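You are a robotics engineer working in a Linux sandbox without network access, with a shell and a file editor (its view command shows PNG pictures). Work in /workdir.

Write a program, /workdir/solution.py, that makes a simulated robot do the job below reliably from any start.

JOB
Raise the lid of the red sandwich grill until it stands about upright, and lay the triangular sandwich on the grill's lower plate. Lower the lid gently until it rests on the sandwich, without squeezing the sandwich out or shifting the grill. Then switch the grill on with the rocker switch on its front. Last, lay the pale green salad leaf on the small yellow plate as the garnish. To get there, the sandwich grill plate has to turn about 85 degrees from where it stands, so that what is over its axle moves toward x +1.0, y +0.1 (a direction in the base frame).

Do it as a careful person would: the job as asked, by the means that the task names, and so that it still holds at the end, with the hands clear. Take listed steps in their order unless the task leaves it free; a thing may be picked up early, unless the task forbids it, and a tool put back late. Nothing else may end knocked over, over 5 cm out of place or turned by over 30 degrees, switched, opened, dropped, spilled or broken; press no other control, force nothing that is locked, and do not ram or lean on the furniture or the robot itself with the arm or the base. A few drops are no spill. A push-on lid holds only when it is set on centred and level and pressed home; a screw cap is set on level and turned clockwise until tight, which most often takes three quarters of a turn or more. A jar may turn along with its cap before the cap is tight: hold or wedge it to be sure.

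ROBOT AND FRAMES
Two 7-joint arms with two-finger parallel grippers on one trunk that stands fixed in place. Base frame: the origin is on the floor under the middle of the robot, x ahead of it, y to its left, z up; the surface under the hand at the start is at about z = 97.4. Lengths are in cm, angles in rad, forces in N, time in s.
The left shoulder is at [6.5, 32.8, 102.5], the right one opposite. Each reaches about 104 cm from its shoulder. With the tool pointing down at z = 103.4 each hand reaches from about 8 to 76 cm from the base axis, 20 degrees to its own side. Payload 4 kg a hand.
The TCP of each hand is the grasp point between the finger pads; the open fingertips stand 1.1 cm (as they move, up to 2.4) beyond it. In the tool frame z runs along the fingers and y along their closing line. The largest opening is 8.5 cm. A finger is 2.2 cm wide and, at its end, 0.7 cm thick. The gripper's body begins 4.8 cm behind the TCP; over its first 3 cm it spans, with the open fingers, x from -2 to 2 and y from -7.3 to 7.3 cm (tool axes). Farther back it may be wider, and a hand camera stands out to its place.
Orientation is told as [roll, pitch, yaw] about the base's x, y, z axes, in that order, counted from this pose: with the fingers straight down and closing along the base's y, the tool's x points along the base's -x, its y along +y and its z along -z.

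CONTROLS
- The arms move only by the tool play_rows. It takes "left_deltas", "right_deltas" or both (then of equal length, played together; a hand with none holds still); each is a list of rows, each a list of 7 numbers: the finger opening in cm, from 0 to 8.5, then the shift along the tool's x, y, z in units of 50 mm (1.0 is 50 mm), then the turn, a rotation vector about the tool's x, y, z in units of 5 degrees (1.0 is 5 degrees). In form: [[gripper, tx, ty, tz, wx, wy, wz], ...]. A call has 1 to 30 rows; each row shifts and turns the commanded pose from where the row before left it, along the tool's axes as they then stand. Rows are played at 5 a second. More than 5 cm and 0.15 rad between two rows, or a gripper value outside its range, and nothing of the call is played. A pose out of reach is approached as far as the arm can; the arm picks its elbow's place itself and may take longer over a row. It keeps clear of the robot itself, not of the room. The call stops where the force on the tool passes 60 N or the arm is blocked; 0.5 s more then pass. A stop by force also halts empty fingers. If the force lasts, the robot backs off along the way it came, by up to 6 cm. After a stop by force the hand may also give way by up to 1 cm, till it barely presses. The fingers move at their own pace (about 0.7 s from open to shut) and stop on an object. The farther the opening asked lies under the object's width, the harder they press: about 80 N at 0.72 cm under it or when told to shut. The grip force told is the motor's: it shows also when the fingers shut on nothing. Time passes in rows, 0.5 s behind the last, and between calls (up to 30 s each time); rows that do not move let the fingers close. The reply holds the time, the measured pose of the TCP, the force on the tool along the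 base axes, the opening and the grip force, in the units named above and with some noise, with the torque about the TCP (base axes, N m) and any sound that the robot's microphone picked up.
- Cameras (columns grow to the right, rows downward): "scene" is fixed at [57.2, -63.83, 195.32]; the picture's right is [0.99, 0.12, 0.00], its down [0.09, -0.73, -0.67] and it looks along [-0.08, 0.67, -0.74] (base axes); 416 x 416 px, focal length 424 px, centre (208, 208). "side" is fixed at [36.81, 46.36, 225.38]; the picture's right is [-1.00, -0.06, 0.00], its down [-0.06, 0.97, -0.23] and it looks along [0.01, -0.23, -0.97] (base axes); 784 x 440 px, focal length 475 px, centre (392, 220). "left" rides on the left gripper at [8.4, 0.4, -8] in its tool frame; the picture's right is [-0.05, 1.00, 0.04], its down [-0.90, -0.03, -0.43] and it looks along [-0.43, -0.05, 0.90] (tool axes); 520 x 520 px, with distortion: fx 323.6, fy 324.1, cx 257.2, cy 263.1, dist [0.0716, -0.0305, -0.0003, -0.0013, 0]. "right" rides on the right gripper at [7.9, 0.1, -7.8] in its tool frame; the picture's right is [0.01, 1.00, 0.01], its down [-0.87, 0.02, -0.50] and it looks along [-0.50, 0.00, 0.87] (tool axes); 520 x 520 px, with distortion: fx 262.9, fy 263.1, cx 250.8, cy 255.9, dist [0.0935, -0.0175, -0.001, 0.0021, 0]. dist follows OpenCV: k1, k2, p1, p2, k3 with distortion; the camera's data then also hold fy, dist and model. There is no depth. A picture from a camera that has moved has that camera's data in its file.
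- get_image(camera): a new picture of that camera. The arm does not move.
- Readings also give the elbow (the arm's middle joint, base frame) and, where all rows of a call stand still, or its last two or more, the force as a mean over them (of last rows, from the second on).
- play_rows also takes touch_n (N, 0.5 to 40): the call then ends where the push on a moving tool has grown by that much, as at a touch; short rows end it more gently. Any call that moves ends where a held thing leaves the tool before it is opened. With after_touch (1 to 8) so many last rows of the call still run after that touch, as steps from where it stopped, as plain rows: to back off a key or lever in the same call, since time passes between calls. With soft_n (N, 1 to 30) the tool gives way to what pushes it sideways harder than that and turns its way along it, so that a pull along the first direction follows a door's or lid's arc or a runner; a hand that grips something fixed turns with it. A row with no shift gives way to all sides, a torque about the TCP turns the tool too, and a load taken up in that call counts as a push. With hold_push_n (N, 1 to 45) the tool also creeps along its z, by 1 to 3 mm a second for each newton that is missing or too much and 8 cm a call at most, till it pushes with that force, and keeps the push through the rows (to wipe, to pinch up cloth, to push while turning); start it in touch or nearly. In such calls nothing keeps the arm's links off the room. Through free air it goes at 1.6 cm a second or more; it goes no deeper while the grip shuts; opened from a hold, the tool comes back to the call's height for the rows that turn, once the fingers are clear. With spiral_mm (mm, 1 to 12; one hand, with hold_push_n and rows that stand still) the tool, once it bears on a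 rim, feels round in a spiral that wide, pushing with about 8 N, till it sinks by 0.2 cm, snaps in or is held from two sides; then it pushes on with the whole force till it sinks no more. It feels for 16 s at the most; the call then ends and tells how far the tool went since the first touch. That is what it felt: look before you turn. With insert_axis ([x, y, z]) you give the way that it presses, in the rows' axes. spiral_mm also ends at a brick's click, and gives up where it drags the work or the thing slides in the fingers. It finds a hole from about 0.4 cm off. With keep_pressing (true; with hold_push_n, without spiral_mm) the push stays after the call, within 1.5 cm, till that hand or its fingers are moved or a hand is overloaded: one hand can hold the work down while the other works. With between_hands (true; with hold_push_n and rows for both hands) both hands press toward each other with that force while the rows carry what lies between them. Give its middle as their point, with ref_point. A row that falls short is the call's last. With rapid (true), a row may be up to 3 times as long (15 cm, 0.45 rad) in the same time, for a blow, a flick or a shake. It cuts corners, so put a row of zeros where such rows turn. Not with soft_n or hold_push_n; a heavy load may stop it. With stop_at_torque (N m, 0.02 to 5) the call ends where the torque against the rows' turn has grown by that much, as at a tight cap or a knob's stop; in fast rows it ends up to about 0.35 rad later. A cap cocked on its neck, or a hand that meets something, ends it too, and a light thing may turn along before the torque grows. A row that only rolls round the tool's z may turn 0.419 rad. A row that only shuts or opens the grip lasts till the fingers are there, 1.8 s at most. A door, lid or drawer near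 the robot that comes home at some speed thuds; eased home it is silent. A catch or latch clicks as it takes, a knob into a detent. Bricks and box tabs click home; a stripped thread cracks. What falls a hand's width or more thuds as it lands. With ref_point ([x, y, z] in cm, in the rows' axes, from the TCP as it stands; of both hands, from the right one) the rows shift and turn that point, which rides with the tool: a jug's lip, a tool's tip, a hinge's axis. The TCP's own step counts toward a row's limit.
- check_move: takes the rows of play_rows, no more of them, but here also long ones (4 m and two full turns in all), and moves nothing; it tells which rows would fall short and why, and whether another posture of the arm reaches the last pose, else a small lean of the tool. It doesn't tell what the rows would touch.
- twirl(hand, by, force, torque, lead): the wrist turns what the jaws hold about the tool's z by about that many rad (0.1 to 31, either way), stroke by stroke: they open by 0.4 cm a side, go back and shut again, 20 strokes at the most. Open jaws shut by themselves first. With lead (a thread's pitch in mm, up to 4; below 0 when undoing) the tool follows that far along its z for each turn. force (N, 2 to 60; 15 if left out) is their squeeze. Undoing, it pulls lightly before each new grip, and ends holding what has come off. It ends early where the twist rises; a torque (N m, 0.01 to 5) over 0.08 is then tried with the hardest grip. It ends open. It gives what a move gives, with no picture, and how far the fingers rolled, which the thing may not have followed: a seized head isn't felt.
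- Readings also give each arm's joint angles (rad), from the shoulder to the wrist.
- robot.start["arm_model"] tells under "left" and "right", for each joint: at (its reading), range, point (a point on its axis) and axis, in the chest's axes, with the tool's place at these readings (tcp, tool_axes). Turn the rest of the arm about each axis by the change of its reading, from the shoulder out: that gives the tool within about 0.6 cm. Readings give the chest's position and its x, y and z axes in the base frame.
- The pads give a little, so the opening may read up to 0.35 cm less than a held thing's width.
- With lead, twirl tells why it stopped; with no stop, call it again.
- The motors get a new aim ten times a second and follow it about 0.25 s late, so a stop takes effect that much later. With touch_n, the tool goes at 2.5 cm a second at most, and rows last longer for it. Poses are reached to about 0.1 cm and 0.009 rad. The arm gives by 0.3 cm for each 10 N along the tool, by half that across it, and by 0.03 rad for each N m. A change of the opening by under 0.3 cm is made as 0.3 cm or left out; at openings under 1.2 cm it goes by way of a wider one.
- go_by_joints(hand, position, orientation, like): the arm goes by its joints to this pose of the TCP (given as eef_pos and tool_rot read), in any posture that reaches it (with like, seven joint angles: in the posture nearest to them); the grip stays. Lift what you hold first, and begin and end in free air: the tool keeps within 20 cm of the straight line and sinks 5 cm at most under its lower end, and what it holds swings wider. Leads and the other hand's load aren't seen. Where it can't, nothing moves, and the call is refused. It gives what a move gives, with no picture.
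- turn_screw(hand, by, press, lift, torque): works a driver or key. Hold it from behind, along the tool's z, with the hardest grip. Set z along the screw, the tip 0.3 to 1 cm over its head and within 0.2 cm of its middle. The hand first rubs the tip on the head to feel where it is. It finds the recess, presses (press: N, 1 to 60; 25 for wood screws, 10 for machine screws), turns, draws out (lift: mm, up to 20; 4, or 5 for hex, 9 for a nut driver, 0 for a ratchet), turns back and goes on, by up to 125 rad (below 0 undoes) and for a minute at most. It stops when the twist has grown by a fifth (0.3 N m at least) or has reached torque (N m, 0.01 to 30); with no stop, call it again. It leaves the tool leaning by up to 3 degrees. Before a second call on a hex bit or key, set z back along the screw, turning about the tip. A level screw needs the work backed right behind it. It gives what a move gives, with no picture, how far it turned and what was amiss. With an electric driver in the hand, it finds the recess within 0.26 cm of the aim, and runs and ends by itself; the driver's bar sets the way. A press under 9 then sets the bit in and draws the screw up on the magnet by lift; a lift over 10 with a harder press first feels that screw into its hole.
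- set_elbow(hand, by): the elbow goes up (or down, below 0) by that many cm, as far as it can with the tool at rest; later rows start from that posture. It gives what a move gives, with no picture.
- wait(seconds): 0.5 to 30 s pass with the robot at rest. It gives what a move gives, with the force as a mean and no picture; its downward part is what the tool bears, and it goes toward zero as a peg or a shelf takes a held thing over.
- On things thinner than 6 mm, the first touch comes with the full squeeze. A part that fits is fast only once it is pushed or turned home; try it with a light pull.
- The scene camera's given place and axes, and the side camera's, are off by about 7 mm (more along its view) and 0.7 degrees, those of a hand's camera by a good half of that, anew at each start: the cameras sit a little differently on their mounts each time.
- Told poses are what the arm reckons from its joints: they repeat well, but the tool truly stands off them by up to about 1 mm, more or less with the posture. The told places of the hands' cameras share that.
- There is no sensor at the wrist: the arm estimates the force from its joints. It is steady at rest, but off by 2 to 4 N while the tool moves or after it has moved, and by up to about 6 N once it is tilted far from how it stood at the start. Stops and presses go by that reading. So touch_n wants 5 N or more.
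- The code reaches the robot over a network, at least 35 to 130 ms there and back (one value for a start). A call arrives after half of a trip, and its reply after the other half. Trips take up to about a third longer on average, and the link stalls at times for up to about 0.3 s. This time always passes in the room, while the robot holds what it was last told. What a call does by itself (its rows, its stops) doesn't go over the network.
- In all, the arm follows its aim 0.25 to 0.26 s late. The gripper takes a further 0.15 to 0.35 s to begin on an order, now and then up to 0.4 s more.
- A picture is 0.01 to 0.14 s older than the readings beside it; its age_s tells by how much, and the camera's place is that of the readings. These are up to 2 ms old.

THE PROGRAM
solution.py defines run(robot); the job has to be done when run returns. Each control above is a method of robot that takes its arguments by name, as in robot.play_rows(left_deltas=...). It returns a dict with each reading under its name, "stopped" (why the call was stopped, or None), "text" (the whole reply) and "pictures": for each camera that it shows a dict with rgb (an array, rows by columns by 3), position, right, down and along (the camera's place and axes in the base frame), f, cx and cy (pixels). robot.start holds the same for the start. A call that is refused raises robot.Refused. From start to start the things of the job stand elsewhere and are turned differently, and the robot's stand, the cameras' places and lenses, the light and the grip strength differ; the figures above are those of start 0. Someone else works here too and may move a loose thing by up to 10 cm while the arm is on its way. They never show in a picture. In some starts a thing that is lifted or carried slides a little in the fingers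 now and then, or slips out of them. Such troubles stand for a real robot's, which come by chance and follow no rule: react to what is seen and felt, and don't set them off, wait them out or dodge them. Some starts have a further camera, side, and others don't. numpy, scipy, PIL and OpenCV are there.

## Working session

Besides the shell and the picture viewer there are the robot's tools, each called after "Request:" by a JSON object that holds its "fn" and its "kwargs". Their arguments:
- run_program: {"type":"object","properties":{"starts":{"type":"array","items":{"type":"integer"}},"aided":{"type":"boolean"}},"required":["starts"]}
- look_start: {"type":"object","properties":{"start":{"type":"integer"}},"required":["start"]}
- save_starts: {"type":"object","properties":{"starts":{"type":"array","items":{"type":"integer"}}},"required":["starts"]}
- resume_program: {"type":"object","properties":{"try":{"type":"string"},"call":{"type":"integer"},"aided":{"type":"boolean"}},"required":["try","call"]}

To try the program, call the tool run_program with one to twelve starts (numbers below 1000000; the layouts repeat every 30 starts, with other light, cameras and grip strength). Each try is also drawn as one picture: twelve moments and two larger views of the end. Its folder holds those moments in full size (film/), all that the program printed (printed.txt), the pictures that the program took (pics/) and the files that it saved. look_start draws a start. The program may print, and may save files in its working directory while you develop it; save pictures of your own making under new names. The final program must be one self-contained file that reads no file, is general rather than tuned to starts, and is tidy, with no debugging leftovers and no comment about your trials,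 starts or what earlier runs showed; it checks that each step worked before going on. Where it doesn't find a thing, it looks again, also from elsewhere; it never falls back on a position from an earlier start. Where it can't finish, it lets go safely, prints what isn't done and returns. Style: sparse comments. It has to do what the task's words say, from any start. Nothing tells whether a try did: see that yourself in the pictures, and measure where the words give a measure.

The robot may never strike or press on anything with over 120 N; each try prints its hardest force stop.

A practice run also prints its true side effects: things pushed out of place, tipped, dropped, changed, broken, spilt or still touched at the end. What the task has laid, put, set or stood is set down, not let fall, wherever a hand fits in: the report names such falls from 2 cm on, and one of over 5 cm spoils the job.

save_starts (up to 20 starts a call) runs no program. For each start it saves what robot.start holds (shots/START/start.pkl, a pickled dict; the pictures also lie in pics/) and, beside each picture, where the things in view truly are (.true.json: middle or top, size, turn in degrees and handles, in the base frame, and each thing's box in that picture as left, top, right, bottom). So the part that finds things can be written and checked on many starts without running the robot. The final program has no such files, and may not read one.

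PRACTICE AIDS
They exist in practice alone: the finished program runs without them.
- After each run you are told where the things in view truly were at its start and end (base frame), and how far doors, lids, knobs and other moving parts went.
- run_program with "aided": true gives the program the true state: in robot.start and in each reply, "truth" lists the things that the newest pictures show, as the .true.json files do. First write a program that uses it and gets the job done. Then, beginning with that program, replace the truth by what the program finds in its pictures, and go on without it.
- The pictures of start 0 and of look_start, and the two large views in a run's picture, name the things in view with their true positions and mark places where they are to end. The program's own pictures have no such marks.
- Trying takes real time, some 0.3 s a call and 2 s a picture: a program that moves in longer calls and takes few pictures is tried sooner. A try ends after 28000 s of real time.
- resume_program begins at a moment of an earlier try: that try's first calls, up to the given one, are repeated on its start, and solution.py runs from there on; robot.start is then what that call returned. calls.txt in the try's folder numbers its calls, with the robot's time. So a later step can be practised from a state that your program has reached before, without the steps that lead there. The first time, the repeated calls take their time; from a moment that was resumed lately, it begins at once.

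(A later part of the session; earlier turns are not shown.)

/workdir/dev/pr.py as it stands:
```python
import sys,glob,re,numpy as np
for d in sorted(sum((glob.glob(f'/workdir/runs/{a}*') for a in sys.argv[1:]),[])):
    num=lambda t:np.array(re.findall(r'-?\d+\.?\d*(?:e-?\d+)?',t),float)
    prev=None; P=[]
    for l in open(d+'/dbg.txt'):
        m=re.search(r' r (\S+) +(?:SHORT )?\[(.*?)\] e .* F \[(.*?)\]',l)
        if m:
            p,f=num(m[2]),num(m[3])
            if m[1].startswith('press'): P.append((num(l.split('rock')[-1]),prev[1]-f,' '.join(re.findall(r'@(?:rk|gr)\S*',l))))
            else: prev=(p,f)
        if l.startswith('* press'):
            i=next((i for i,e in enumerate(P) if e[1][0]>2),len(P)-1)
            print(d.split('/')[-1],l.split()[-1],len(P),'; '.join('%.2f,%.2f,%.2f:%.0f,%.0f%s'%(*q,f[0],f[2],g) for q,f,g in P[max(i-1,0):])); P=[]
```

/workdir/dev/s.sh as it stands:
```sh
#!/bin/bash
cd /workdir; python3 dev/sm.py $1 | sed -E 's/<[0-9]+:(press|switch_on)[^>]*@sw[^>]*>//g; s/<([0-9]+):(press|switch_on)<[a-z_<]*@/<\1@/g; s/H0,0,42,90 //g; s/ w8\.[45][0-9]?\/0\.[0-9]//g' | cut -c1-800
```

Request:
{"fn": "run_program", "kwargs": {"starts": [55,50,29,3,8,84], "aided": true}}

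```text
start 55: the program ran to its end; ended at 338 s after 193 calls; force stops 0; side effects: endive leaf was let fall 3 cm into its place; picture: runs/033_start55/film.png
truly, at the start (base frame, cm): sandwich grill plate middle [71.3, 14.8, 106.8], turned to -0.0 degrees (shut 0.0, open 100.0); sandwich middle [42.1, 44.9, 99.3], turned 157.0 degrees; sandwich grill switch middle [59.9, 2.3, 99.8], turned to -7.0 degrees (shut -7.0, open 7.0); endive leaf middle [38.6, 19.2, 97.6], turned -113.0 degrees; used plate middle [51.5, -22.6, 97.9], turned -175.0 degrees; rice cup middle [51.1, -41.2, 101.4], turned -51.0 degrees; toaster oven temperature dial middle [58.6, 48.1, 117.4], turned to 0.0 degrees (shut 0.0, open 270.0); toaster oven timer dial middle [58.6, 48.1, 106.8], turned to 0.0 degrees (shut 0.0, open 270.0); rice cooker heat dial middle [62.0, -26.4, 102.4], turned to 210.0 degrees (shut 210.0, open 0.0); popping corn cup middle [66.2, -49.0, 101.4], turned -94.0 degrees; can cupboard drawer middle [54.7, 31.4, 81.4], slid to 0.0 (shut 0.0, open 43.5); rice cooker lid middle [75.9, -25.6, 119.8], turned -87.0 degrees; rice cooker middle [75.9, -25.6, 107.0], turned -87.0 degrees; sandwich grill middle [73.8, 14.9, 100.4], turned -87.0 degrees; toaster oven door middle [58.8, 71.6, 112.2], turned to -0.0 degrees (shut 0.0, open 88.0)
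truly, at the end (base frame, cm): sandwich grill plate middle [72.5, 14.9, 110.1], turned to 12.8 degrees (shut 0.0, open 100.0); sandwich middle [71.3, 16.0, 105.2]; sandwich grill switch middle [60.3, 2.3, 99.8], turned to 7.0 degrees (shut -7.0, open 7.0); endive leaf middle [50.9, -22.8, 98.3], turned -160.0 degrees; used plate middle [51.5, -22.6, 97.9], turned -175.0 degrees; rice cup middle [51.1, -41.2, 101.4], turned -51.0 degrees; toaster oven temperature dial middle [58.6, 48.1, 117.4], turned to 0.0 degrees (shut 0.0, open 270.0); rice cooker heat dial middle [62.0, -26.4, 102.4], turned to 210.0 degrees (shut 210.0, open 0.0); toaster oven timer dial middle [58.6, 48.1, 106.8], turned to 0.0 degrees (shut 0.0, open 270.0); rice cooker lid middle [75.9, -25.6, 119.8], turned -87.0 degrees; popping corn cup middle [66.2, -49.0, 101.4], turned -94.0 degrees; rice cooker middle [75.9, -25.6, 107.0], turned -87.0 degrees; can cupboard drawer middle [54.7, 31.4, 81.4], slid to 0.0 (shut 0.0, open 43.5); sandwich grill middle [74.0, 15.0, 100.4], turned -86.0 degrees
truly, parts that move: sandwich grill plate turns from 0 (shut) to 100 (open) degrees: -0 at the start, -0 to 100 on the way, 12.8 at the end; sandwich grill switch turns from -7 (shut) to 7 (open) degrees: -7 at the start, -7 to 7 on the way, 7 at the end; toaster oven temperature dial turns from 0 (shut) to 270 (open) degrees: 0 at the start, 0 to 0 on the way, 0 at the end; toaster oven timer dial turns from 0 (shut) to 270 (open) degrees: 0 at the start, 0 to 0 on the way, 0 at the end; rice cooker heat dial turns from 210 (shut) to 0 (open) degrees: 210 at the start, 210 to 210 on the way, 210 at the end; can cupboard drawer slides from 0 (shut) to 435 (open) mm: 0 at the start, 0 to 0 on the way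, 0 at the end; toaster oven door turns from 0 (shut) to 88 (open) degrees: -0 at the start, -0 to -0 on the way, -0 at the end

start 50: the program ran to its end; ended at 293 s after 177 calls; force stops 0; side effects: none; picture: runs/033_start50/film.png
truly, at the start (base frame, cm): sandwich grill plate middle [66.5, 11.3, 105.6], turned to -0.0 degrees (shut 0.0, open 100.0); sandwich middle [45.1, 33.4, 98.3], turned 69.0 degrees; sandwich grill switch middle [54.5, -0.1, 98.8], turned to -7.0 degrees (shut -7.0, open 7.0); endive leaf middle [39.7, 4.8, 96.6], turned -150.0 degrees; used plate middle [38.9, -22.4, 96.9], turned -168.0 degrees; rice cup middle [43.9, -43.3, 100.4], turned -31.0 degrees; rice cooker heat dial middle [54.6, -28.3, 101.3], turned to 210.0 degrees (shut 210.0, open 0.0); toaster oven temperature dial middle [56.4, 44.6, 116.0], turned to 0.0 degrees (shut 0.0, open 270.0); toaster oven timer dial middle [56.4, 44.6, 105.7], turned to 0.0 degrees (shut 0.0, open 270.0); popping corn cup middle [57.4, -48.7, 100.4], turned -134.0 degrees; rice cooker lid middle [68.2, -28.4, 118.4], turned -91.0 degrees; rice cooker middle [68.2, -28.4, 105.8], turned -91.0 degrees; can cupboard drawer middle [51.5, 28.7, 80.8], slid to 0.0 (shut 0.0, open 42.6); toaster oven door middle [58.2, 67.6, 110.9], turned to -0.0 degrees (shut 0.0, open 88.0); sandwich grill middle [68.9, 11.2, 99.4], turned -91.0 degrees
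truly, at the end (base frame, cm): sandwich grill plate middle [67.5, 11.3, 108.8], turned to 12.7 degrees (shut 0.0, open 100.0); sandwich middle [66.8, 10.3, 104.0]; sandwich grill switch middle [54.7, -0.1, 98.8], turned to 7.0 degrees (shut -7.0, open 7.0); endive leaf middle [38.8, -22.6, 97.3], turned -149.0 degrees; used plate middle [38.9, -22.4, 96.9], turned -168.0 degrees; toaster oven temperature dial middle [56.4, 44.6, 116.0], turned to 0.0 degrees (shut 0.0, open 270.0); rice cup middle [43.9, -43.3, 100.4], turned -31.0 degrees; rice cooker heat dial middle [54.6, -28.3, 101.3], turned to 210.0 degrees (shut 210.0, open 0.0); toaster oven timer dial middle [56.4, 44.6, 105.7], turned to 0.0 degrees (shut 0.0, open 270.0); rice cooker lid middle [68.2, -28.4, 118.4], turned -91.0 degrees; popping corn cup middle [57.4, -48.7, 100.4], turned -134.0 degrees; rice cooker middle [68.2, -28.4, 105.8], turned -91.0 degrees; sandwich grill middle [69.0, 11.2, 99.4], turned -90.0 degrees; can cupboard drawer middle [51.5, 28.7, 80.8], slid to 0.0 (shut 0.0, open 42.6); toaster oven door middle [58.2, 67.6, 110.9], turned to -0.0 degrees (shut 0.0, open 88.0)
truly, parts that move: sandwich grill plate turns from 0 (shut) to 100 (open) degrees: -0 at the start, -0 to 100 on the way, 12.7 at the end; sandwich grill switch turns from -7 (shut) to 7 (open) degrees: -7 at the start, -7 to 7 on the way, 7 at the end; rice cooker heat dial turns from 210 (shut) to 0 (open) degrees: 210 at the start, 210 to 210 on the way, 210 at the end; toaster oven temperature dial turns from 0 (shut) to 270 (open) degrees: 0 at the start, 0 to 0 on the way, 0 at the end; toaster oven timer dial turns from 0 (shut) to 270 (open) degrees: 0 at the start, 0 to 0 on the way, 0 at the end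; can cupboard drawer slides from 0 (shut) to 426 (open) mm: 0 at the start, 0 to 0 on the way, 0 at the end; toaster oven door turns from 0 (shut) to 88 (open) degrees: -0 at the start, -0 to -0 on the way, -0 at the end

start 29: the program ran to its end; ended at 223 s after 129 calls; force stops 0; side effects: none; picture: runs/033_start29/film.png
truly, at the start (base frame, cm): sandwich grill plate middle [72.0, 5.9, 109.7], turned to -0.0 degrees (shut 0.0, open 100.0); sandwich middle [47.0, 32.6, 102.1], turned -26.0 degrees; endive leaf middle [46.6, 3.2, 100.4], turned 38.0 degrees; used plate middle [42.3, -21.6, 100.8], turned 34.0 degrees; rice cup middle [44.4, -39.9, 104.3], turned -108.0 degrees; rice cooker heat dial middle [56.9, -34.1, 105.3], turned to 210.0 degrees (shut 210.0, open 0.0); toaster oven timer dial middle [63.9, 41.0, 109.8], turned to 0.0 degrees (shut 0.0, open 270.0); toaster oven temperature dial middle [63.9, 41.0, 120.5], turned to 0.0 degrees (shut 0.0, open 270.0); popping corn cup middle [56.5, -56.7, 104.3], turned -87.0 degrees; rice cooker middle [71.0, -35.2, 110.0], turned -94.0 degrees; rice cooker lid middle [71.0, -35.2, 122.9], turned -94.0 degrees; can cupboard drawer middle [57.7, 24.9, 84.1], slid to 0.0 (shut 0.0, open 44.1); toaster oven door middle [67.3, 64.6, 115.2], turned to -0.0 degrees (shut 0.0, open 88.0); bread roll middle [50.1, 74.0, 102.2]
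truly, at the end (base frame, cm): sandwich grill plate middle [72.8, 5.9, 113.1], turned to 12.8 degrees (shut 0.0, open 100.0); sandwich middle [70.9, 4.4, 108.1]; sandwich grill switch middle [58.8, -5.0, 102.7], turned to 7.0 degrees (shut -7.0, open 7.0); endive leaf middle [42.5, -21.3, 101.3], turned 36.0 degrees; used plate middle [42.3, -21.6, 100.8], turned 34.0 degrees; rice cup middle [44.4, -39.9, 104.3], turned -108.0 degrees; rice cooker heat dial middle [56.9, -34.1, 105.3], turned to 210.0 degrees (shut 210.0, open 0.0); toaster oven temperature dial middle [63.9, 41.0, 120.5], turned to 0.0 degrees (shut 0.0, open 270.0); toaster oven timer dial middle [63.9, 41.0, 109.8], turned to 0.0 degrees (shut 0.0, open 270.0); rice cooker lid middle [71.0, -35.2, 122.9], turned -94.0 degrees; rice cooker middle [71.0, -35.2, 110.0], turned -94.0 degrees; popping corn cup middle [56.5, -56.7, 104.3], turned -87.0 degrees; can cupboard drawer middle [57.7, 24.9, 84.1], slid to 0.0 (shut 0.0, open 44.1)
truly, parts that move: sandwich grill plate turns from 0 (shut) to 100 (open) degrees: -0 at the start, -0 to 100 on the way, 12.8 at the end; rice cooker heat dial turns from 210 (shut) to 0 (open) degrees: 210 at the start, 210 to 210 on the way, 210 at the end; toaster oven timer dial turns from 0 (shut) to 270 (open) degrees: 0 at the start, 0 to 0 on the way, 0 at the end; toaster oven temperature dial turns from 0 (shut) to 270 (open) degrees: 0 at the start, 0 to 0 on the way, 0 at the end; can cupboard drawer slides from 0 (shut) to 441 (open) mm: 0 at the start, 0 to 0 on the way, 0 at the end; toaster oven door turns from 0 (shut) to 88 (open) degrees: -0 at the start, -0 to -0 on the way, -0 at the end; sandwich grill switch turns from -7 (shut) to 7 (open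) degrees: -7 at the start, -7 to 7 on the way, 7 at the end

start 3: the program ran to its end; ended at 243 s after 129 calls; force stops 0; side effects: none; picture: runs/033_start3/film.png
truly, at the start (base frame, cm): sandwich grill plate middle [60.8, 19.5, 95.2], turned to -0.0 degrees (shut 0.0, open 100.0); sandwich middle [33.0, 13.1, 88.5], turned -109.0 degrees; sandwich grill switch middle [51.0, 8.1, 89.0], turned to -7.0 degrees (shut -7.0, open 7.0); endive leaf middle [36.4, 2.4, 87.0], turned -81.0 degrees; used plate middle [39.8, -14.1, 87.4], turned -98.0 degrees; toaster oven temperature dial middle [48.5, 48.6, 104.6], turned to 0.0 degrees (shut 0.0, open 270.0); rice cup middle [43.9, -35.4, 90.4], turned -63.0 degrees; toaster oven timer dial middle [48.5, 48.6, 95.2], turned to 0.0 degrees (shut 0.0, open 270.0); rice cooker heat dial middle [53.8, -17.3, 91.3], turned to 210.0 degrees (shut 210.0, open 0.0); popping corn cup middle [58.8, -41.0, 90.4], turned -142.0 degrees; rice cooker lid middle [66.1, -16.1, 106.7], turned -85.0 degrees; sandwich grill middle [63.0, 19.7, 89.6], turned -85.0 degrees; rice cooker middle [66.1, -16.1, 95.4], turned -85.0 degrees; popcorn bowl middle [60.1, -55.7, 90.3], turned -116.0 degrees; toaster oven door middle [47.9, 69.5, 100.0], turned to -0.0 degrees (shut 0.0, open 88.0); can cupboard drawer middle [45.6, 33.8, 72.7], slid to 0.0 (shut 0.0, open 38.6)
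truly, at the end (base frame, cm): sandwich grill plate middle [61.5, 19.6, 97.9], turned to 11.9 degrees (shut 0.0, open 100.0); sandwich middle [60.7, 18.2, 93.7]; sandwich grill switch middle [51.0, 8.1, 89.0], turned to 7.0 degrees (shut -7.0, open 7.0); endive leaf middle [40.1, -14.4, 87.8], turned -160.0 degrees; used plate middle [39.8, -14.1, 87.4], turned -98.0 degrees; toaster oven temperature dial middle [48.5, 48.6, 104.6], turned to 0.0 degrees (shut 0.0, open 270.0); rice cup middle [43.9, -35.4, 90.4], turned -63.0 degrees; toaster oven timer dial middle [48.5, 48.6, 95.2], turned to 0.0 degrees (shut 0.0, open 270.0); rice cooker lid middle [66.1, -16.1, 106.7], turned -85.0 degrees; rice cooker heat dial middle [53.8, -17.3, 91.3], turned to 210.0 degrees (shut 210.0, open 0.0); popping corn cup middle [58.8, -41.0, 90.4], turned -142.0 degrees; sandwich grill middle [63.0, 19.7, 89.6], turned -85.0 degrees; rice cooker middle [66.1, -16.1, 95.4], turned -85.0 degrees
truly, parts that move: sandwich grill plate turns from 0 (shut) to 100 (open) degrees: -0 at the start, -0 to 100 on the way, 11.9 at the end; sandwich grill switch turns from -7 (shut) to 7 (open) degrees: -7 at the start, -7 to 7 on the way, 7 at the end; toaster oven temperature dial turns from 0 (shut) to 270 (open) degrees: 0 at the start, 0 to 0 on the way, 0 at the end; toaster oven timer dial turns from 0 (shut) to 270 (open) degrees: 0 at the start, 0 to 0 on the way, 0 at the end; rice cooker heat dial turns from 210 (shut) to 0 (open) degrees: 210 at the start, 210 to 210 on the way, 210 at the end; toaster oven door turns from 0 (shut) to 88 (open) degrees: -0 at the start, -0 to -0 on the way, -0 at the end; can cupboard drawer slides from 0 (shut) to 386 (open) mm: 0 at the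 start, 0 to 0 on the way, 0 at the end; pan cupboard drawer slides from 0 (shut) to 386 (open) mm: 0 at the start, 0 to 0 on the way, 0 at the end

start 8: the program ran to its end; ended at 262 s after 136 calls; force stops 0; side effects: none; picture: runs/033_start8/film.png
truly, at the start (base frame, cm): sandwich grill plate middle [69.9, 18.1, 96.8], turned to -0.0 degrees (shut 0.0, open 100.0); sandwich middle [47.8, 37.3, 90.0], turned 86.0 degrees; sandwich grill switch middle [59.6, 6.9, 90.5], turned to -7.0 degrees (shut -7.0, open 7.0); endive leaf middle [52.5, 6.3, 88.5], turned -102.0 degrees; used plate middle [47.5, -16.9, 88.8], turned -6.0 degrees; toaster oven temperature dial middle [58.5, 48.2, 106.3], turned to 0.0 degrees (shut 0.0, open 270.0); rice cup middle [53.9, -31.0, 91.9], turned -53.0 degrees; toaster oven timer dial middle [58.5, 48.2, 96.8], turned to 0.0 degrees (shut 0.0, open 270.0); popping corn cup middle [60.1, -38.4, 91.9], turned -101.0 degrees; rice cooker heat dial middle [61.5, -19.0, 92.8], turned to 210.0 degrees (shut 210.0, open 0.0); rice cooker lid middle [74.0, -18.3, 108.5], turned -87.0 degrees; can cupboard drawer middle [54.9, 33.2, 73.8], slid to 0.0 (shut 0.0, open 39.3); toaster oven door middle [58.6, 69.5, 101.6], turned to -0.0 degrees (shut 0.0, open 88.0); sandwich grill middle [72.1, 18.3, 91.0], turned -87.0 degrees; rice cooker middle [74.0, -18.3, 97.0], turned -87.0 degrees
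truly, at the end (base frame, cm): sandwich grill plate middle [70.6, 18.2, 99.5], turned to 11.9 degrees (shut 0.0, open 100.0); sandwich middle [69.4, 16.7, 95.2]; sandwich grill switch middle [59.6, 6.9, 90.4], turned to 7.0 degrees (shut -7.0, open 7.0); endive leaf middle [47.8, -17.5, 89.2], turned -174.0 degrees; used plate middle [47.5, -16.9, 88.8], turned -6.0 degrees; toaster oven temperature dial middle [58.5, 48.2, 106.3], turned to 0.0 degrees (shut 0.0, open 270.0); rice cup middle [53.9, -31.0, 91.9], turned -53.0 degrees; toaster oven timer dial middle [58.5, 48.2, 96.8], turned to 0.0 degrees (shut 0.0, open 270.0); popping corn cup middle [60.1, -38.4, 91.9], turned -101.0 degrees; rice cooker heat dial middle [61.5, -19.0, 92.8], turned to 210.0 degrees (shut 210.0, open 0.0); rice cooker lid middle [74.0, -18.3, 108.5], turned -87.0 degrees
truly, parts that move: sandwich grill plate turns from 0 (shut) to 100 (open) degrees: -0 at the start, -0 to 100 on the way, 11.9 at the end; sandwich grill switch turns from -7 (shut) to 7 (open) degrees: -7 at the start, -7 to 7 on the way, 7 at the end; toaster oven temperature dial turns from 0 (shut) to 270 (open) degrees: 0 at the start, 0 to 0 on the way, 0 at the end; toaster oven timer dial turns from 0 (shut) to 270 (open) degrees: 0 at the start, 0 to 0 on the way, 0 at the end; rice cooker heat dial turns from 210 (shut) to 0 (open) degrees: 210 at the start, 210 to 210 on the way, 210 at the end; can cupboard drawer slides from 0 (shut) to 393 (open) mm: 0 at the start, 0 to 0 on the way, 0 at the end; toaster oven door turns from 0 (shut) to 88 (open) degrees: -0 at the start, -0 to -0 on the way, -0 at the end; pan cupboard drawer slides from 0 (shut) to 393 (open) mm: 0 at the start, 0 to 0 on the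 way, 0 at the end

start 84: the program ran to its end; ended at 583 s after 336 calls; force stops 0; side effects: none; picture: runs/033_start84/film.png
truly, at the start (base frame, cm): sandwich grill plate middle [63.0, 3.9, 104.5], turned to -0.0 degrees (shut 0.0, open 100.0); sandwich middle [42.8, 29.2, 97.2], turned 86.0 degrees; sandwich grill switch middle [50.1, -6.0, 97.8], turned to -7.0 degrees (shut -7.0, open 7.0); endive leaf middle [44.2, -1.9, 95.6], turned -164.0 degrees; used plate middle [34.9, -26.9, 95.9], turned -85.0 degrees; rice cooker heat dial middle [47.3, -33.6, 100.3], turned to 210.0 degrees (shut 210.0, open 0.0); rice cup middle [37.8, -44.5, 99.3], turned -110.0 degrees; toaster oven temperature dial middle [56.5, 37.7, 114.7], turned to 0.0 degrees (shut 0.0, open 270.0); toaster oven timer dial middle [56.5, 37.7, 104.5], turned to 0.0 degrees (shut 0.0, open 270.0); rice cooker lid middle [60.6, -35.1, 117.0], turned -97.0 degrees; rice cooker middle [60.6, -35.1, 104.7], turned -97.0 degrees; popping corn cup middle [40.4, -59.2, 99.3], turned -133.0 degrees; toaster oven door middle [60.6, 60.0, 109.7], turned to -0.0 degrees (shut 0.0, open 88.0); can cupboard drawer middle [50.0, 22.5, 80.0], slid to 0.0 (shut 0.0, open 42.0); bread roll middle [49.0, 68.0, 97.3]; sandwich grill middle [65.4, 3.7, 98.4], turned -97.0 degrees
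truly, at the end (base frame, cm): sandwich grill plate middle [64.0, 3.9, 107.5], turned to 12.4 degrees (shut 0.0, open 100.0); sandwich middle [63.1, 5.1, 102.9]; sandwich grill switch middle [50.2, -6.0, 97.7], turned to 7.0 degrees (shut -7.0, open 7.0); endive leaf middle [46.1, -0.2, 95.6], turned -90.0 degrees; used plate middle [34.9, -26.9, 95.9], turned -85.0 degrees; toaster oven temperature dial middle [56.5, 37.7, 114.7], turned to 0.0 degrees (shut 0.0, open 270.0); rice cooker heat dial middle [47.3, -33.6, 100.3], turned to 210.0 degrees (shut 210.0, open 0.0); rice cooker lid middle [60.6, -35.1, 117.0], turned -97.0 degrees; toaster oven timer dial middle [56.5, 37.7, 104.5], turned to 0.0 degrees (shut 0.0, open 270.0); rice cup middle [37.8, -44.5, 99.3], turned -110.0 degrees; rice cooker middle [60.6, -35.1, 104.7], turned -97.0 degrees; popping corn cup middle [40.4, -59.2, 99.3], turned -133.0 degrees; toaster oven door middle [60.6, 60.0, 109.7], turned to -0.0 degrees (shut 0.0, open 88.0); can cupboard drawer middle [50.0, 22.5, 80.0], slid to 0.0 (shut 0.0, open 42.0); sandwich grill middle [65.5, 3.7, 98.4], turned -96.0 degrees
truly, parts that move: sandwich grill plate turns from 0 (shut) to 100 (open) degrees: -0 at the start, -0 to 100 on the way, 12.4 at the end; sandwich grill switch turns from -7 (shut) to 7 (open) degrees: -7 at the start, -7 to 7 on the way, 7 at the end; rice cooker heat dial turns from 210 (shut) to 0 (open) degrees: 210 at the start, 210 to 210 on the way, 210 at the end; toaster oven temperature dial turns from 0 (shut) to 270 (open) degrees: 0 at the start, 0 to 0 on the way, 0 at the end; toaster oven timer dial turns from 0 (shut) to 270 (open) degrees: 0 at the start, 0 to 0 on the way, 0 at the end; toaster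 oven door turns from 0 (shut) to 88 (open) degrees: -0 at the start, -0 to -0 on the way, -0 at the end; can cupboard drawer slides from 0 (shut) to 420 (open) mm: 0 at the start, 0 to 0 on the way, 0 at the end
Stopped: the leaf did not get onto the plate. Not done: laying the leaf on the plate.
```

```bash
cd /workdir && dev/s.sh 033; python3 dev/pr.py 033
```

```text
033_start29 no-sa g[ 0.11 -0.03  0.  ] yaw-0.0 k0.6 m0.98 H6,-8,42,90 top97 bar0.6[0.1,1.2] sa:t30h-26w154 w6.98/3.7 H6,-8,42,90 top66 bar0.2[-0.9,0.2] L46 pr:t45h51w167 PT8 L247 le:t10h-52w308 
   !202 r pick<garnish<_run_code<_ru SHORT stopped in row 1 (right hand): the held thing left the tool
    
    F ['12@121:swing<let_', '9@124:let_down<l', '9@50:swing<rais'] qmax [1.9 0.8 2.6 2.2 0.9 1.8 1.9] q6min 0.1
033_start3 g[ 0.06 -0.13 -0.03] yaw-0.3 k-0.3 m0.97 H0,0,28,90 top97 bar0.5[-0.2,1.0] sa:t20h-109w71 sa:t20h-109w71 w5.87/3.7 H0,0,28,90 top66 bar0.6[-0.6,1.1] L39 pr:t50h60w174 PT3 L223 J le:t10h10w190 
    F ['11@128:swing<let_', '11@130:swing<let_', '10@60:swing<rais'] qmax [2.2 0.7 2.6 2.2 2.5 1.7 2. ] q6min 0.6
033_start50 g[-0.07  0.08  0.03] yaw0.3 k-0.0 m0.99 top97 bar0.5[0.2,0.9] J sa:t20h69w249 w6.54/4.3 top66 bar0.4[-0.6,0.4] L46 pr:t45h60w172 PF12 L36 pr:t45h60w172 BRACE PT13 L209 J le:t10h-60w300 
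    F ['13@226:press<swit', '13@182:press<swit', '12@183:press<swit'] qmax [2.2 0.8 3.  2.  2.1 1.6 2. ] q6min 0.2
033_start55 no-sa g[-0.01  0.    0.18] yaw-0.1 k0.2 m0.99 top97 bar0.7[-0.2,0.9] sa:t20h-23w157 no-sa sa:t40h-12w168 w6.96/3.5 J top66 bar0.5[-0.3,0.7] L36 pr:t45h58w175 <210@gr[74.0,15.0,100.4](-86.0,0)> PF13 L28 pr:t45h59w175 BRACE   PT18 L237 J le:t20h-24w156 
    F ['22@263:press<swit', '20@261:press<swit', '19@262:press<swit'] qmax [2.5 0.8 3.1 2.1 1.8 1.6 2. ] q6min 0.3
033_start8 g[ 0.18 -0.06 -0.25] yaw-0.1 k-0.9 m0.98 top96 bar0.2[-0.9,0.5] sa:t20h86w266 w6.08/3.5 J top66 bar0.8[-0.8,1.3] L43 pr:t45h68w177 DRAW pr:t45h68w177 PT4 L255 le:t10h-53w127 
   !242 r travel<carry<serve<garnish SHORT stopped in row 6 (right hand): the held thing left the tool @lf[47.4,-5.1,91.9](-157.0
    
    F ['11@137:swing<let_', '10@139:swing<let_', '9@65:swing<rais'] qmax [1.6 0.9 2.4 2.1 2.5 1.7 2.2] q6min 0.2
033_start84 no-sa g[-0.22 -0.1   0.31] yaw-0.4 k0.2 m0.98 top97 bar1.1[1.1,2.1] J sa:t20h-94w86 w6.68/3.0 top66 bar0.6[-0.4,0.9] L51 pr:t45h58w166 DRAW pr:t45h58w166 PF18 L48 pr:t45h59w167 BRACE PT18 L215 le:t40h-68w282 no-pl le:t40h-63w287 no-pl le:t40h-58w293 no-pl <390:grip<garnish<_run_@lf[44.6,-1.6,95.6](-142.0,0)> <395:travel<look<find<g@lf[44.9,-1.5,95.6](-138.0,0)> le:t40h-41w309 no-pl le:t40h-46w314 no-pl le:t40h-44w316 no-pl le:t40h-40w320 
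   !522 r pick<garnish<_run_code<_ru SHORT stopped in row 1 (right hand): the held thing left the tool @lf[46.0,-0.4,95.8](-124.0
    no-pl 
   !532 r travel<put_back<serve<garn SHORT stopped in row 14 (right hand): the held thing left the tool @lf[45.7,0.8,96.2](-128.0
    le:t40h-32w328 
   !558 r pick<garnish<_run_code<_ru SHORT stopped in row 2 (right hand): the held thing left the tool @lf[46.2,0.5,96.0](-114.0,
    no-pl 
   Stopped: the leaf did not get onto the plate. Not done: laying the leaf on the plate. 
    F ['20@213:press<swit', '20@262:press<swit', '18@212:press<swit'] qmax [2.3 0.8 2.5 2.2 1.4 1.9 2.5] q6min -0.1
033_start29 True 9 -0.63,-0.19,-0.71:2,-1; -0.63,-0.18,-0.72:4,-1; -0.62,-0.19,-0.72:7,-3@rk-6.3; -0.61,-0.19,-0.72:9,-4; -0.43,-0.08,-0.94:8,-3@rk7.0; -0.97,-0.12,-0.96:-1,-1
033_start3 True 5 -0.44,-0.04,-0.68:0,1@rk7.0; -0.81,-0.00,-0.65:-2,-0
033_start50 False 11 -0.71,0.13,-0.75:1,0; -0.66,0.11,-0.75:2,-0; -0.65,0.11,-0.77:6,-2; -0.65,0.11,-0.77:7,-3@rk-6.5; -0.65,0.14,-0.85:8,-4; -0.64,0.14,-0.85:10,-4; -0.64,0.14,-0.86:11,-4@rk-5.9; -0.61,0.08,-0.82:11,-4; -1.11,0.05,-0.80:-1,-1@rk-6.9
033_start50 True 14 -0.59,0.00,-0.68:0,0; -0.58,0.00,-0.68:2,0; -0.58,-0.00,-0.68:4,-0; -0.56,-0.00,-0.68:9,-3@rk-6.2; -0.56,-0.00,-0.69:11,-5; -0.41,0.02,-0.83:9,-3@rk7.0; -0.40,0.04,-0.88:6,-2; -0.40,0.03,-0.88:3,-1; -0.40,0.03,-0.87:0,-1; -1.14,-0.02,-0.93:-1,0
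033_start55 False 15 -0.55,0.14,-0.64:1,-1; -0.50,0.12,-0.64:2,-0; -0.49,0.11,-0.64:4,-1; -0.49,0.11,-0.64:7,-2; -0.48,0.11,-0.65:10,-4@rk-6.4; -0.48,0.11,-0.65:12,-5; -0.47,0.11,-0.65:14,-6; -0.42,0.13,-0.72:14,-6; -0.44,0.15,-0.77:15,-6; -0.50,0.15,-0.81:15,-4@gr[74.0,15.0,100.4](-86.0,0); -1.41,0.06,-0.82:2,-1@rk-6.9
033_start55 True 17 -0.54,-0.24,-0.72:1,1; -0.45,-0.20,-0.69:2,0; -0.45,-0.20,-0.70:4,0; -0.43,-0.20,-0.70:8,-2; -0.43,-0.20,-0.71:11,-4; -0.43,-0.20,-0.71:13,-5@rk-6.3; -0.43,-0.15,-0.79:15,-6; -0.42,-0.12,-0.82:17,-6; -0.41,-0.12,-0.82:19,-8@rk-5.8; -0.29,-0.08,-0.99:20,-5@rk7.0; -0.26,-0.08,-0.97:13,-3; -0.26,-0.07,-0.98:10,-2; -0.27,-0.07,-0.99:6,-1; -1.02,-0.07,-0.97:2,-0
033_start8 True 4 -0.45,0.11,-0.72:1,0@rk-1.8; -0.34,0.14,-0.67:2,-0@rk7.0; -0.60,0.17,-0.65:0,-1
033_start84 False 15 -0.61,-0.06,-0.61:1,-2; -0.60,-0.05,-0.62:3,-2; -0.60,-0.05,-0.61:5,-4; -0.59,-0.05,-0.62:7,-5@rk-6.5; -0.59,-0.05,-0.61:9,-5; -0.57,-0.06,-0.62:11,-6; -0.61,-0.06,-0.62:13,-6; -0.58,-0.05,-0.62:15,-8@rk-6.0; -0.59,-0.09,-0.63:16,-9@rk-5.2; -1.43,-0.00,-0.66:-2,-1@rk-7.0
033_start84 True 16 -0.61,-0.11,-0.56:2,-1; -0.59,-0.12,-0.56:5,-2; -0.59,-0.12,-0.57:8,-5; -0.61,-0.11,-0.56:9,-5; -0.61,-0.11,-0.57:11,-6; -0.60,-0.12,-0.56:13,-7; -0.59,-0.11,-0.57:14,-8; -0.59,-0.12,-0.57:17,-8@rk-6.0; -0.39,-0.04,-0.70:15,-4@rk7.0; -0.37,-0.05,-0.70:11,-2; -0.38,-0.05,-0.69:8,-3; -0.38,-0.04,-0.70:4,-2; -0.94,-0.01,-0.72:0,-0
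```

```bash
cd /workdir && for s in 55 8 29; do echo == $s; sed -n '/^\* switch_on/,$p' runs/033_start$s/dbg.txt | sed -E 's/q \[[^]]*\]//; s/ +/ /g' | grep -v "fit " | cut -c1-250 | head -36; done; echo; sed -n '/^\* switch_on/,$p' runs/033_start84/dbg.txt | sed -E 's/q \[[^]]*\]//; s/ +/ /g' | cut -c1-200 | head -40
```

```text
== 55
* switch_on None
 287 r travel<garnish<_run_code<_ [ 43.9 -6.74 116.8 ] e [-0.08 0.04 -0.04] w0.0/19.9 F [ 0. -1.5 0.2] 
 289 r travel<unwind<freshen<garn [ 38.04 -29.92 122.02] e [0.04 0.08 0.02] w0.0/20.6 F [0.8 0.1 0.9] 
 JOINTS 296 r ease<unwind<freshen<garnis [ 38.01 -29.97 121.93] e [0. 0. 0.] w0.0/20.9 F [ 0.9 -0.9 0. ] 
 298 r grip<garnish<_run_code<_ru [ 38.03 -29.96 121.93] e [0.02 0.01 0. ] w5.04/0.0 F [ 0.7 -1. -0.1] 
 300 r travel<look<find<garnish<_ [ 44.05 -24.61 119.47] e [-0.02 -0.07 0.1 ] w5.04/0.1 F [ 0.7 -0.9 0.4] 
 VIEW 23 look<find<garnish<_run_cod
* detect plate [ 51.42 -22.64 96.84 -0.32 1. ]
 304 r travel<look<find<garnish<_ [ 33.68 14.81 119.41] e [ 0.04 -0.03 -0.09] w5.04/0.0 F [ 0.7 -0.8 0. ] 
 VIEW 24 look<find<garnish<_run_cod
* detect leaf [ 38.53 18.96 96.84 246.29 1. ]
 307 r grip<pick<garnish<_run_cod [ 33.6 14.85 119.39] e [-0.04 0.01 -0.11] w6.72/0.1 F [ 0.5 -1.2 0.2] 
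* plan_grip leaf (array([38.53, 18.96, 99.69]), 'tilt20 head-24 tw156', np.float64(3.9))
 311 r travel<pick<garnish<_run_c [ 37.54 19.5 102.63] e [ 0.01 0.1 -0.06] w6.72/0.0 F [ 0.7 -2. 1.8] 
 VIEW 25 pick<garnish<_run_code<_ru
* detect leaf [ 38.58 19.17 96.84 246.3 1.01]
 312 r pick<garnish<_run_code<_ru [ 37.53 19.61 102.69] e [-0.05 -0. -0. ] w6.72/0.0 F [ 0.7 -1.4 0.1] 
 313 r pick<garnish<_run_code<_ru [38.54 19.15 99.7 ] e [-0.04 -0.02 0.01] w6.72/0.0 F [ 0.2 -1.6 0.3] 
 315 r grip<pick<garnish<_run_cod [38.53 19.19 99.75] e [-0.05 0.02 0.06] w4.36/1.0 F [ 1.7 -1.5 0. ] @lf[38.6,19.3,98.3](-113.0,1)
 316 r pick<garnish<_run_code<_ru [ 38.51 19.16 100.63] e [-0.07 -0.01 0.04] w4.36/0.7 F [ 1.5 -2. 0.5] @lf[38.6,19.3,99.2](-113.0,1)
 318 r grip<pick<garnish<_run_cod [ 38.52 19.15 100.62] e [-0.06 -0.02 0.03] w3.4/1.0 F [ 1.4 -1.8 0.6] @lf[38.6,19.3,98.7](-114.0,1)
 319 r pick<garnish<_run_code<_ru [ 37.56 19.61 102.73] e [-0.02 -0. 0.04] w3.4/0.6 F [ 0. -0.9 0.2] @lf[37.7,19.8,100.8](-114.0,1)
 VIEW 26 pick<garnish<_run_code<_ru
* holds True
 323 r travel<carry<serve<garnish [ 51.25 -22.78 104.66] e [-0.17 -0.14 0.12] w3.52/0.8 F [-0.5 -2.4 1. ] @lf[50.9,-22.6,104.0](-163.0,17)
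 VIEW 27 carry<serve<garnish<_run_c
* holds True
* detect plate [ 51.57 -22.48 96.84 -0.23 1.02]
 326 r set_down<serve<garnish<_ru [ 51.25 -22.69 101.45] e [-0.17 -0.05 0.11] w3.52/0.3 F [-1. -2. 0.3] @lf[50.9,-22.6,100.8](-163.0,16)
 327 r grip<open_hand<set_down<se [ 51.26 -22.7 101.44] e [-0.16 -0.06 0.1 ] w5.72/0.0 F [-0.9 -2.1 0.5] @lf[50.9,-22.8,98.3](-160.0,2)
 328 r open_hand<set_down<serve<g [ 50.92 -22. 103.62] e [-0.23 -0.08 0.16] w5.72/0.0 F [ 0.2 -2.2 -0.4] 
 328 r grip<garnish<_run_code<_ru [ 50.93 -22. 103.58] e [-0.22 -0.08 0.12] w5.72/0.0 F [ 0.9 -0.8 -0.4] 
 333 r travel<look<find<garnish<_ [ 44.32 -24.14 119. ] e [-0. 0.05 -0.13] w5.72/0.1 F [ 1.7 -1.5 1.2] 
 VIEW 28 look<find<garnish<_run_cod
* detect plate [ 51.4 -22.63 96.84 0.27 1. ]
 334 r travel<look<find<garnish<_ [ 43.95 -24.38 120.06] e [-0.05 0.01 0.08] w5.72/0.0 F [ 2. -0.6 -0.4] 
== 8
* switch_on None
 220 r travel<garnish<_run_code<_ [ 45.61 -1.31 105.62] e [-0.08 -0.11 -0.01] w0.0/21.1 F [ 0.9 -1.5 2.6] 
 221 r grip<garnish<_run_code<_ru [ 45.63 -1.3 105.6 ] e [-0.06 -0.1 -0.03] w5.0/0.1 F [ 0.6 -1.2 2.3] 
 223 r travel<look<find<garnish<_ [ 40.34 -17.84 109.61] e [0. 0.01 0.11] w5.0/0.2 F [0.9 0.2 1.7] 
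 VIEW 19 look<find<garnish<_run_cod
* detect plate [ 47.57 -16.88 87.79 -0.78 0.92]
 226 r travel<look<find<garnish<_ [ 41.36 3.67 109.39] e [-0.02 -0.02 -0.15] w5.0/0.1 F [-0.7 -0.9 1.7] 
 VIEW 20 look<find<garnish<_run_cod
* detect leaf [ 47.78 6.28 87.79 216.84 0.92]
 228 r grip<pick<garnish<_run_cod [ 41.36 3.64 109.38] e [-0.02 -0.05 -0.16] w6.33/0.0 F [-0.7 -0.7 1.7] 
* plan_grip leaf (array([47.78, 6.28, 90.58]), 'tilt10 head-53 tw127', np.float64(2.8))
 233 r travel<pick<garnish<_run_c [47.49 6.74 93.61] e [0.03 0.04 0.03] w6.33/0.0 F [-0.2 1.2 1.7] 
 VIEW 21 pick<garnish<_run_code<_ru
* detect leaf [ 47.93 5.93 87.79 216.95 0.9 ]
 234 r pick<garnish<_run_code<_ru [47.72 6.33 93.63] e [ 0.11 -0.02 0.05] w6.33/0.0 F [0.3 1. 1. ] 
 235 r pick<garnish<_run_code<_ru [47.99 5.91 90.54] e [ 0.06 -0.02 -0.04] w6.33/0.0 F [ 0.9 -0.3 2.4] 
 237 r grip<pick<garnish<_run_cod [48.04 5.94 90.92] e [0.11 0.01 0.34] w4.12/4.7 F [0.9 0. 6. ] 
 238 r pick<garnish<_run_code<_ru [47.98 5.88 91.44] e [ 0.05 -0.05 -0.04] w3.91/0.5 F [0.4 0.1 1.6] @lf[47.6,6.2,89.0](-142.0,0)
 239 r grip<pick<garnish<_run_cod [48. 5.89 91.48] e [ 0.07 -0.04 -0. ] w3.36/0.9 F [0.4 0. 1.7] @lf[47.6,6.1,88.8](-142.0,0)
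 240 r pick<garnish<_run_code<_ru [47.7 6.31 93.6 ] e [ 0.09 -0.04 0.02] w3.36/0.7 F [-0.4 0.1 0.2] @lf[47.3,6.6,90.9](-142.0,0)
 VIEW 22 pick<garnish<_run_code<_ru
* holds True
 242 r travel<carry<serve<garnish SHORT [47.66 -5.36 94.52] e [0. 0. 0.] w3.36/0.8 F [-1.6 -0.4 1.8] stopped in row 6 (right hand): the held thing left the tool; the commanded pose is now the measured one @lf[47.4,-5.1,91.9](-157.0,1)
 243 r carry<serve<garnish<_run_c [47.59 -5.39 96.56] e [-0.07 -0.03 0.04] w3.36/0.5 F [ 0.5 -0.9 0.3] @lf[47.4,-5.2,93.9](-157.0,1)
 VIEW 23 carry<serve<garnish<_run_c
* holds True
 245 r travel<carry<serve<garnish [ 47.63 -16.86 95.39] e [0.06 0.02 0.02] w3.36/1.3 F [0.7 0.8 1.1] @lf[47.6,-16.8,92.7](-172.0,1)
 VIEW 24 carry<serve<garnish<_run_c
* holds True
* detect plate [ 47.56 -17.1 87.79 -1.05 0.91]
 248 r set_down<serve<garnish<_ru [ 47.63 -16.87 92.08] e [ 0.06 0.01 -0.09] w3.36/0.9 F [-1.1 0.4 2. ] @lf[47.6,-16.9,89.5](-172.0,1)
 249 r grip<open_hand<set_down<se [ 47.61 -16.89 92.11] e [ 0.04 -0.01 -0.06] w5.36/0.0 F [-0.9 0.5 1.1] @lf[47.8,-17.5,89.2](-174.0,2)
 250 r open_hand<set_down<serve<g [ 47.55 -16.49 94.28] e [ 0.02 0.01 -0.02] w5.36/0.0 F [-0.6 0.5 0.7] 
 251 r grip<garnish<_run_code<_ru [ 47.56 -16.51 94.27] e [ 0.03 -0.01 -0.03] w5.36/0.1 F [-0.6 0.5 0.8] 
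 256 r travel<look<find<garnish<_ [ 40.44 -18.31 109.78] e [ 0.06 -0.02 0.04] w5.36/0.1 F [ 0.7 -0.5 0.7] 
 VIEW 25 look<find<garnish<_run_cod
== 29
* switch_on None
 186 r travel<garnish<_run_code<_ [ 41.55 -12.07 120.01] e [-0.01 0.11 0.02] w0.0/38.4 F [1. 0.2 0.5] 
 187 r grip<garnish<_run_code<_ru [ 41.57 -12.11 119.96] e [ 0.01 0.07 -0.03] w5.03/0.0 F [1. 0. 0.8] 
 189 r travel<look<find<garnish<_ [ 35.29 -22.55 121.9 ] e [0.02 0. 0.04] w5.03/0.0 F [ 0.9 0.4 -0.2] 
 VIEW 17 look<find<garnish<_run_cod
* detect plate [ 42.32 -21.5 99.66 -0.62 1.04]
 191 r travel<look<find<garnish<_ [ 40.26 0.97 121.87] e [-0.04 0.08 -0.05] w5.03/0.1 F [ 0.4 -0.5 -0.8] 
 VIEW 18 look<find<garnish<_run_cod
* detect leaf [46.35 3.46 99.66 38.07 1.04]
 193 r grip<pick<garnish<_run_cod [ 40.25 0.96 121.87] e [-0.05 0.07 -0.05] w6.9/0.1 F [-0.1 -0.5 -0.8] 
* plan_grip leaf (array([ 46.35, 3.46, 102.41]), 'tilt10 head-52 tw308', np.float64(3.4))
 197 r travel<pick<garnish<_run_c [ 46.04 3.87 105.37] e [ 0.02 -0.01 -0.04] w6.9/0.2 F [-0.4 -0.2 0.4] 
 VIEW 19 pick<garnish<_run_code<_ru
* detect leaf [46.45 3.34 99.66 37.96 1.05]
 199 r pick<garnish<_run_code<_ru [ 46.17 3.74 105.48] e [ 0.05 -0.02 0.07] w6.9/0.1 F [-1.3 0.5 -0.8] 
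 200 r pick<garnish<_run_code<_ru [ 46.5 3.29 102.46] e [ 0.05 -0.05 0.05] w6.9/0.0 F [-0.7 0.9 1.6] 
 201 r grip<pick<garnish<_run_cod [ 46.62 3.39 102.76] e [0.17 0.05 0.35] w4.64/5.0 F [2.9 2.3 4.5] @lf[46.7,3.4,100.6](37.0,0)
 202 r pick<garnish<_run_code<_ru SHORT [ 46.72 3.42 102.97] e [0. 0. 0.] w4.52/0.3 F [-1. 0.4 0.1] stopped in row 1 (right hand): the held thing left the tool; the commanded pose is now the measured one
 203 r grip<pick<garnish<_run_cod [ 46.82 3.55 103.34] e [0.1 0.13 0.37] w3.86/6.1 F [2.2 3.3 7. ] @lf[47.0,3.8,100.8](34.0,0)
 205 r pick<garnish<_run_code<_ru [ 46.05 3.78 105.42] e [-0.07 0.02 0.01] w3.74/1.3 F [ 0.1 0.7 -0.6] @lf[46.2,4.0,102.8](34.0,3)
 VIEW 20 pick<garnish<_run_code<_ru
* holds True
 208 r travel<carry<serve<garnish [ 42.4 -21.46 107.38] e [0.08 0.04 0.09] w3.74/1.9 F [0.8 1.3 1.2] @lf[42.5,-21.3,104.7](34.0,3)
 VIEW 21 carry<serve<garnish<_run_c
* holds True
* detect plate [ 42.36 -21.6 99.66 -0.78 1.05]
 210 r set_down<serve<garnish<_ru [ 42.43 -21.49 104.07] e [ 0.11 0.01 -0.02] w3.74/1.8 F [-1.6 0.6 1.6] @lf[42.6,-21.4,101.4](35.0,4)
 211 r grip<open_hand<set_down<se [ 42.43 -21.49 104.07] e [ 0.11 0.01 -0.02] w5.89/0.1 F [-1.5 0.2 1.3] @lf[42.5,-21.3,101.3](36.0,1)
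 212 r open_hand<set_down<serve<g [ 42.21 -21.27 106.21] e [ 0.11 -0.08 -0.01] w5.89/0.2 F [-1. 0.3 -1.5] 
 213 r grip<garnish<_run_code<_ru [ 42.21 -21.25 106.17] e [ 0.11 -0.06 -0.05] w5.89/0.0 F [-1.2 0.3 -1.4] 
 217 r travel<look<find<garnish<_ [ 35.3 -22.55 121.87] e [-0.06 0.01 0.05] w5.89/0.1 F [ 1.2 0.3 -0.8] 
 VIEW 22 look<find<garnish<_run_cod
* detect plate [ 42.29 -21.42 99.66 -0.17 1.04]
 218 r travel<look<find<garnish<_ [ 35.38 -22.43 122.52] e [-0.05 0.04 -0.06] w5.89/0.1 F [ 0.9 -0.4 -1.9] 
 VIEW 23 look<find<garnish<_run_cod
* detect leaf [ 42.22 -20.95 100.44 35.9 1.03]

* switch_on None
 283 r travel<garnish<_run_code<_ [ 33.12 -12.06 114.31] e [ 0.02 -0.01 0.03] w0.0/25.8 F [0.6 0.1 1.7] 
 285 r grip<garnish<_run_code<_ru [ 33.12 -12.05 114.31] e [0.02 0. 0.03] w5.0/0.1 F [ 0.7 -0.1 1.5] 
 287 r travel<look<find<garnish<_ [ 26.7 -27.92 117.5 ] e [-0.03 0.04 0.02] w5.0/0.1 F [-1. 0.9 0.2] 
 VIEW 23 look<find<garnish<_run_cod
 fit spot<detect< [ 34.73 -26.85 94.95 0.19 1.02] k1.025 m1.00 v1.00 
 fit spot<detect< [ 34.73 -26.85 94.95 -0.46 1.02] k1.025 m1.00 v1.00 
* detect plate [ 34.73 -26.85 94.95 0.19 1.02]
 289 r travel<look<find<garnish<_ [ 36.09 -4.63 117.48] e [ 0.09 0.02 -0.09] w5.0/0.1 F [-1.1 0.2 0. ] 
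 VIEW 24 look<find<garnish<_run_cod
 fit spot<detect< [ 42.74 -1.75 94.95 194.65 1.03] k1.030 m1.00 v1.00 
 fit spot<detect< [ 42.72 -1.7 94.95 374.79 1.02] k1.022 m0.83 v1.00 
 fit spot<detect< [ 42.75 -1.78 94.95 194.65 1.03] k1.031 m1.00 v1.00 
 fit spot<detect< [ 42.79 -1.95 94.95 374.45 1.03] k1.026 m0.81 v1.00 
 fit spot<detect< [ 42.74 -1.75 94.95 194.66 1.03] k1.030 m1.00 v1.00 
 fit spot<detect< [ 42.73 -1.71 94.95 374.83 1.02] k1.022 m0.83 v1.00 
* detect leaf [ 42.74 -1.75 94.95 194.65 1.03]
 291 r grip<pick<garnish<_run_cod [ 36.14 -4.71 117.52] e [ 0.14 -0.06 -0.05] w6.88/0.0 F [-1.2 0. 0.7] 
* plan_grip leaf (array([42.74, -1.75, 98. ]), 'tilt40 head-68 tw282', np.float64(1.4))
 296 r travel<pick<garnish<_run_c [ 41.82 0.62 100.94] e [ 0.03 -0. -0.06] w6.88/0.0 F [-2.9 -1. -0.1] 
 VIEW 25 pick<garnish<_run_code<_ru
 fit spot<detect< [ 42.7 -2.17 94.95 194.95 1.07] k1.066 m0.73 v1.00 
 fit spot<detect< [ 42.71 -2.21 94.95 194.96 1.07] k1.068 m0.73 v1.00 
* detect leaf [ 42.71 -2.21 94.95 194.96 1.07]
 297 r pick<garnish<_run_code<_ru [ 41.74 0.16 101.05] e [-0.02 0. 0.05] w6.88/0.1 F [-1.3 0.5 0. ] 
 299 r pick<garnish<_run_code<_ru [42.73 -2.18 98.04] e [0.02 0.03 0.04] w6.88/0.1 F [-0.2 0.1 1. ] 
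 300 r grip<pick<garnish<_run_cod [42.84 -2.13 98.16] e [0.13 0.08 0.16] w4.68/2.3 F [1.6 1.1 2.9] 
 301 r pick<garnish<_run_code<_ru [42.73 -2.17 98.99] e [0.02 0.04 0.09] w4.61/0.2 F [-1.2 -0.2 -2.3] @lf[42.7,-2.0,96.3](-160.0,1)
 302 r grip<pick<garnish<_run_cod [42.8 -2.11 99.09] e [0.09 0.1 0.19] w3.67/2.5 F [0.6 1.7 1.5] @lf[42.9,-2.0,96.0](-158.0,0)
 304 r pick<garnish<_run_code<_ru [ 41.75 0.18 101.03] e [-0.01 0.02 0.03] w3.6/0.5 F [-1.3 -0.3 -0.9] @lf[41.9,0.3,97.7](-157.0,6)
 VIEW 26 pick<garnish<_run_code<_ru
* holds True
 308 r travel<carry<serve<garnish [ 34.71 -26.91 102.89] e [-0.02 -0.06 0.02] w3.6/0.3 F [-0.3 0.5 1.5] @lf[34.9,-27.0,99.6](-172.0,6)
 VIEW 27 carry<serve<garnish<_run_c
* holds True
* detect plate None
 312 r travel<put_back<serve<garn [ 42.82 -2.23 101.72] e [ 0.11 -0.02 -0.18] w3.6/0.1 F [-1.5 0.1 0.1] @lf[42.9,-2.1,98.4](-157.0,5)
 313 r set_down<put_back<serve<ga [42.93 -2.18 99.16] e [0.22 0.03 0.26] w3.73/4.0 F [-0.1 0.2 8.5] @lf[43.2,-2.0,96.0](-157.0,0)
 316 r grip<open_hand<set_down<pu [42.98 -2.14 99.21] e [0.27 0.07 0.31] w5.83/0.1 F [-2.9 -0.4 1.3] @lf[43.1,-2.0,95.6](-160.0,0)
 317 r open_hand<set_down<put_bac [ 42.13 -0.51 100.93] e [ 0.11 0. -0.09] w5.83/0.0 F [-2. 0.9 -0.9] 
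```

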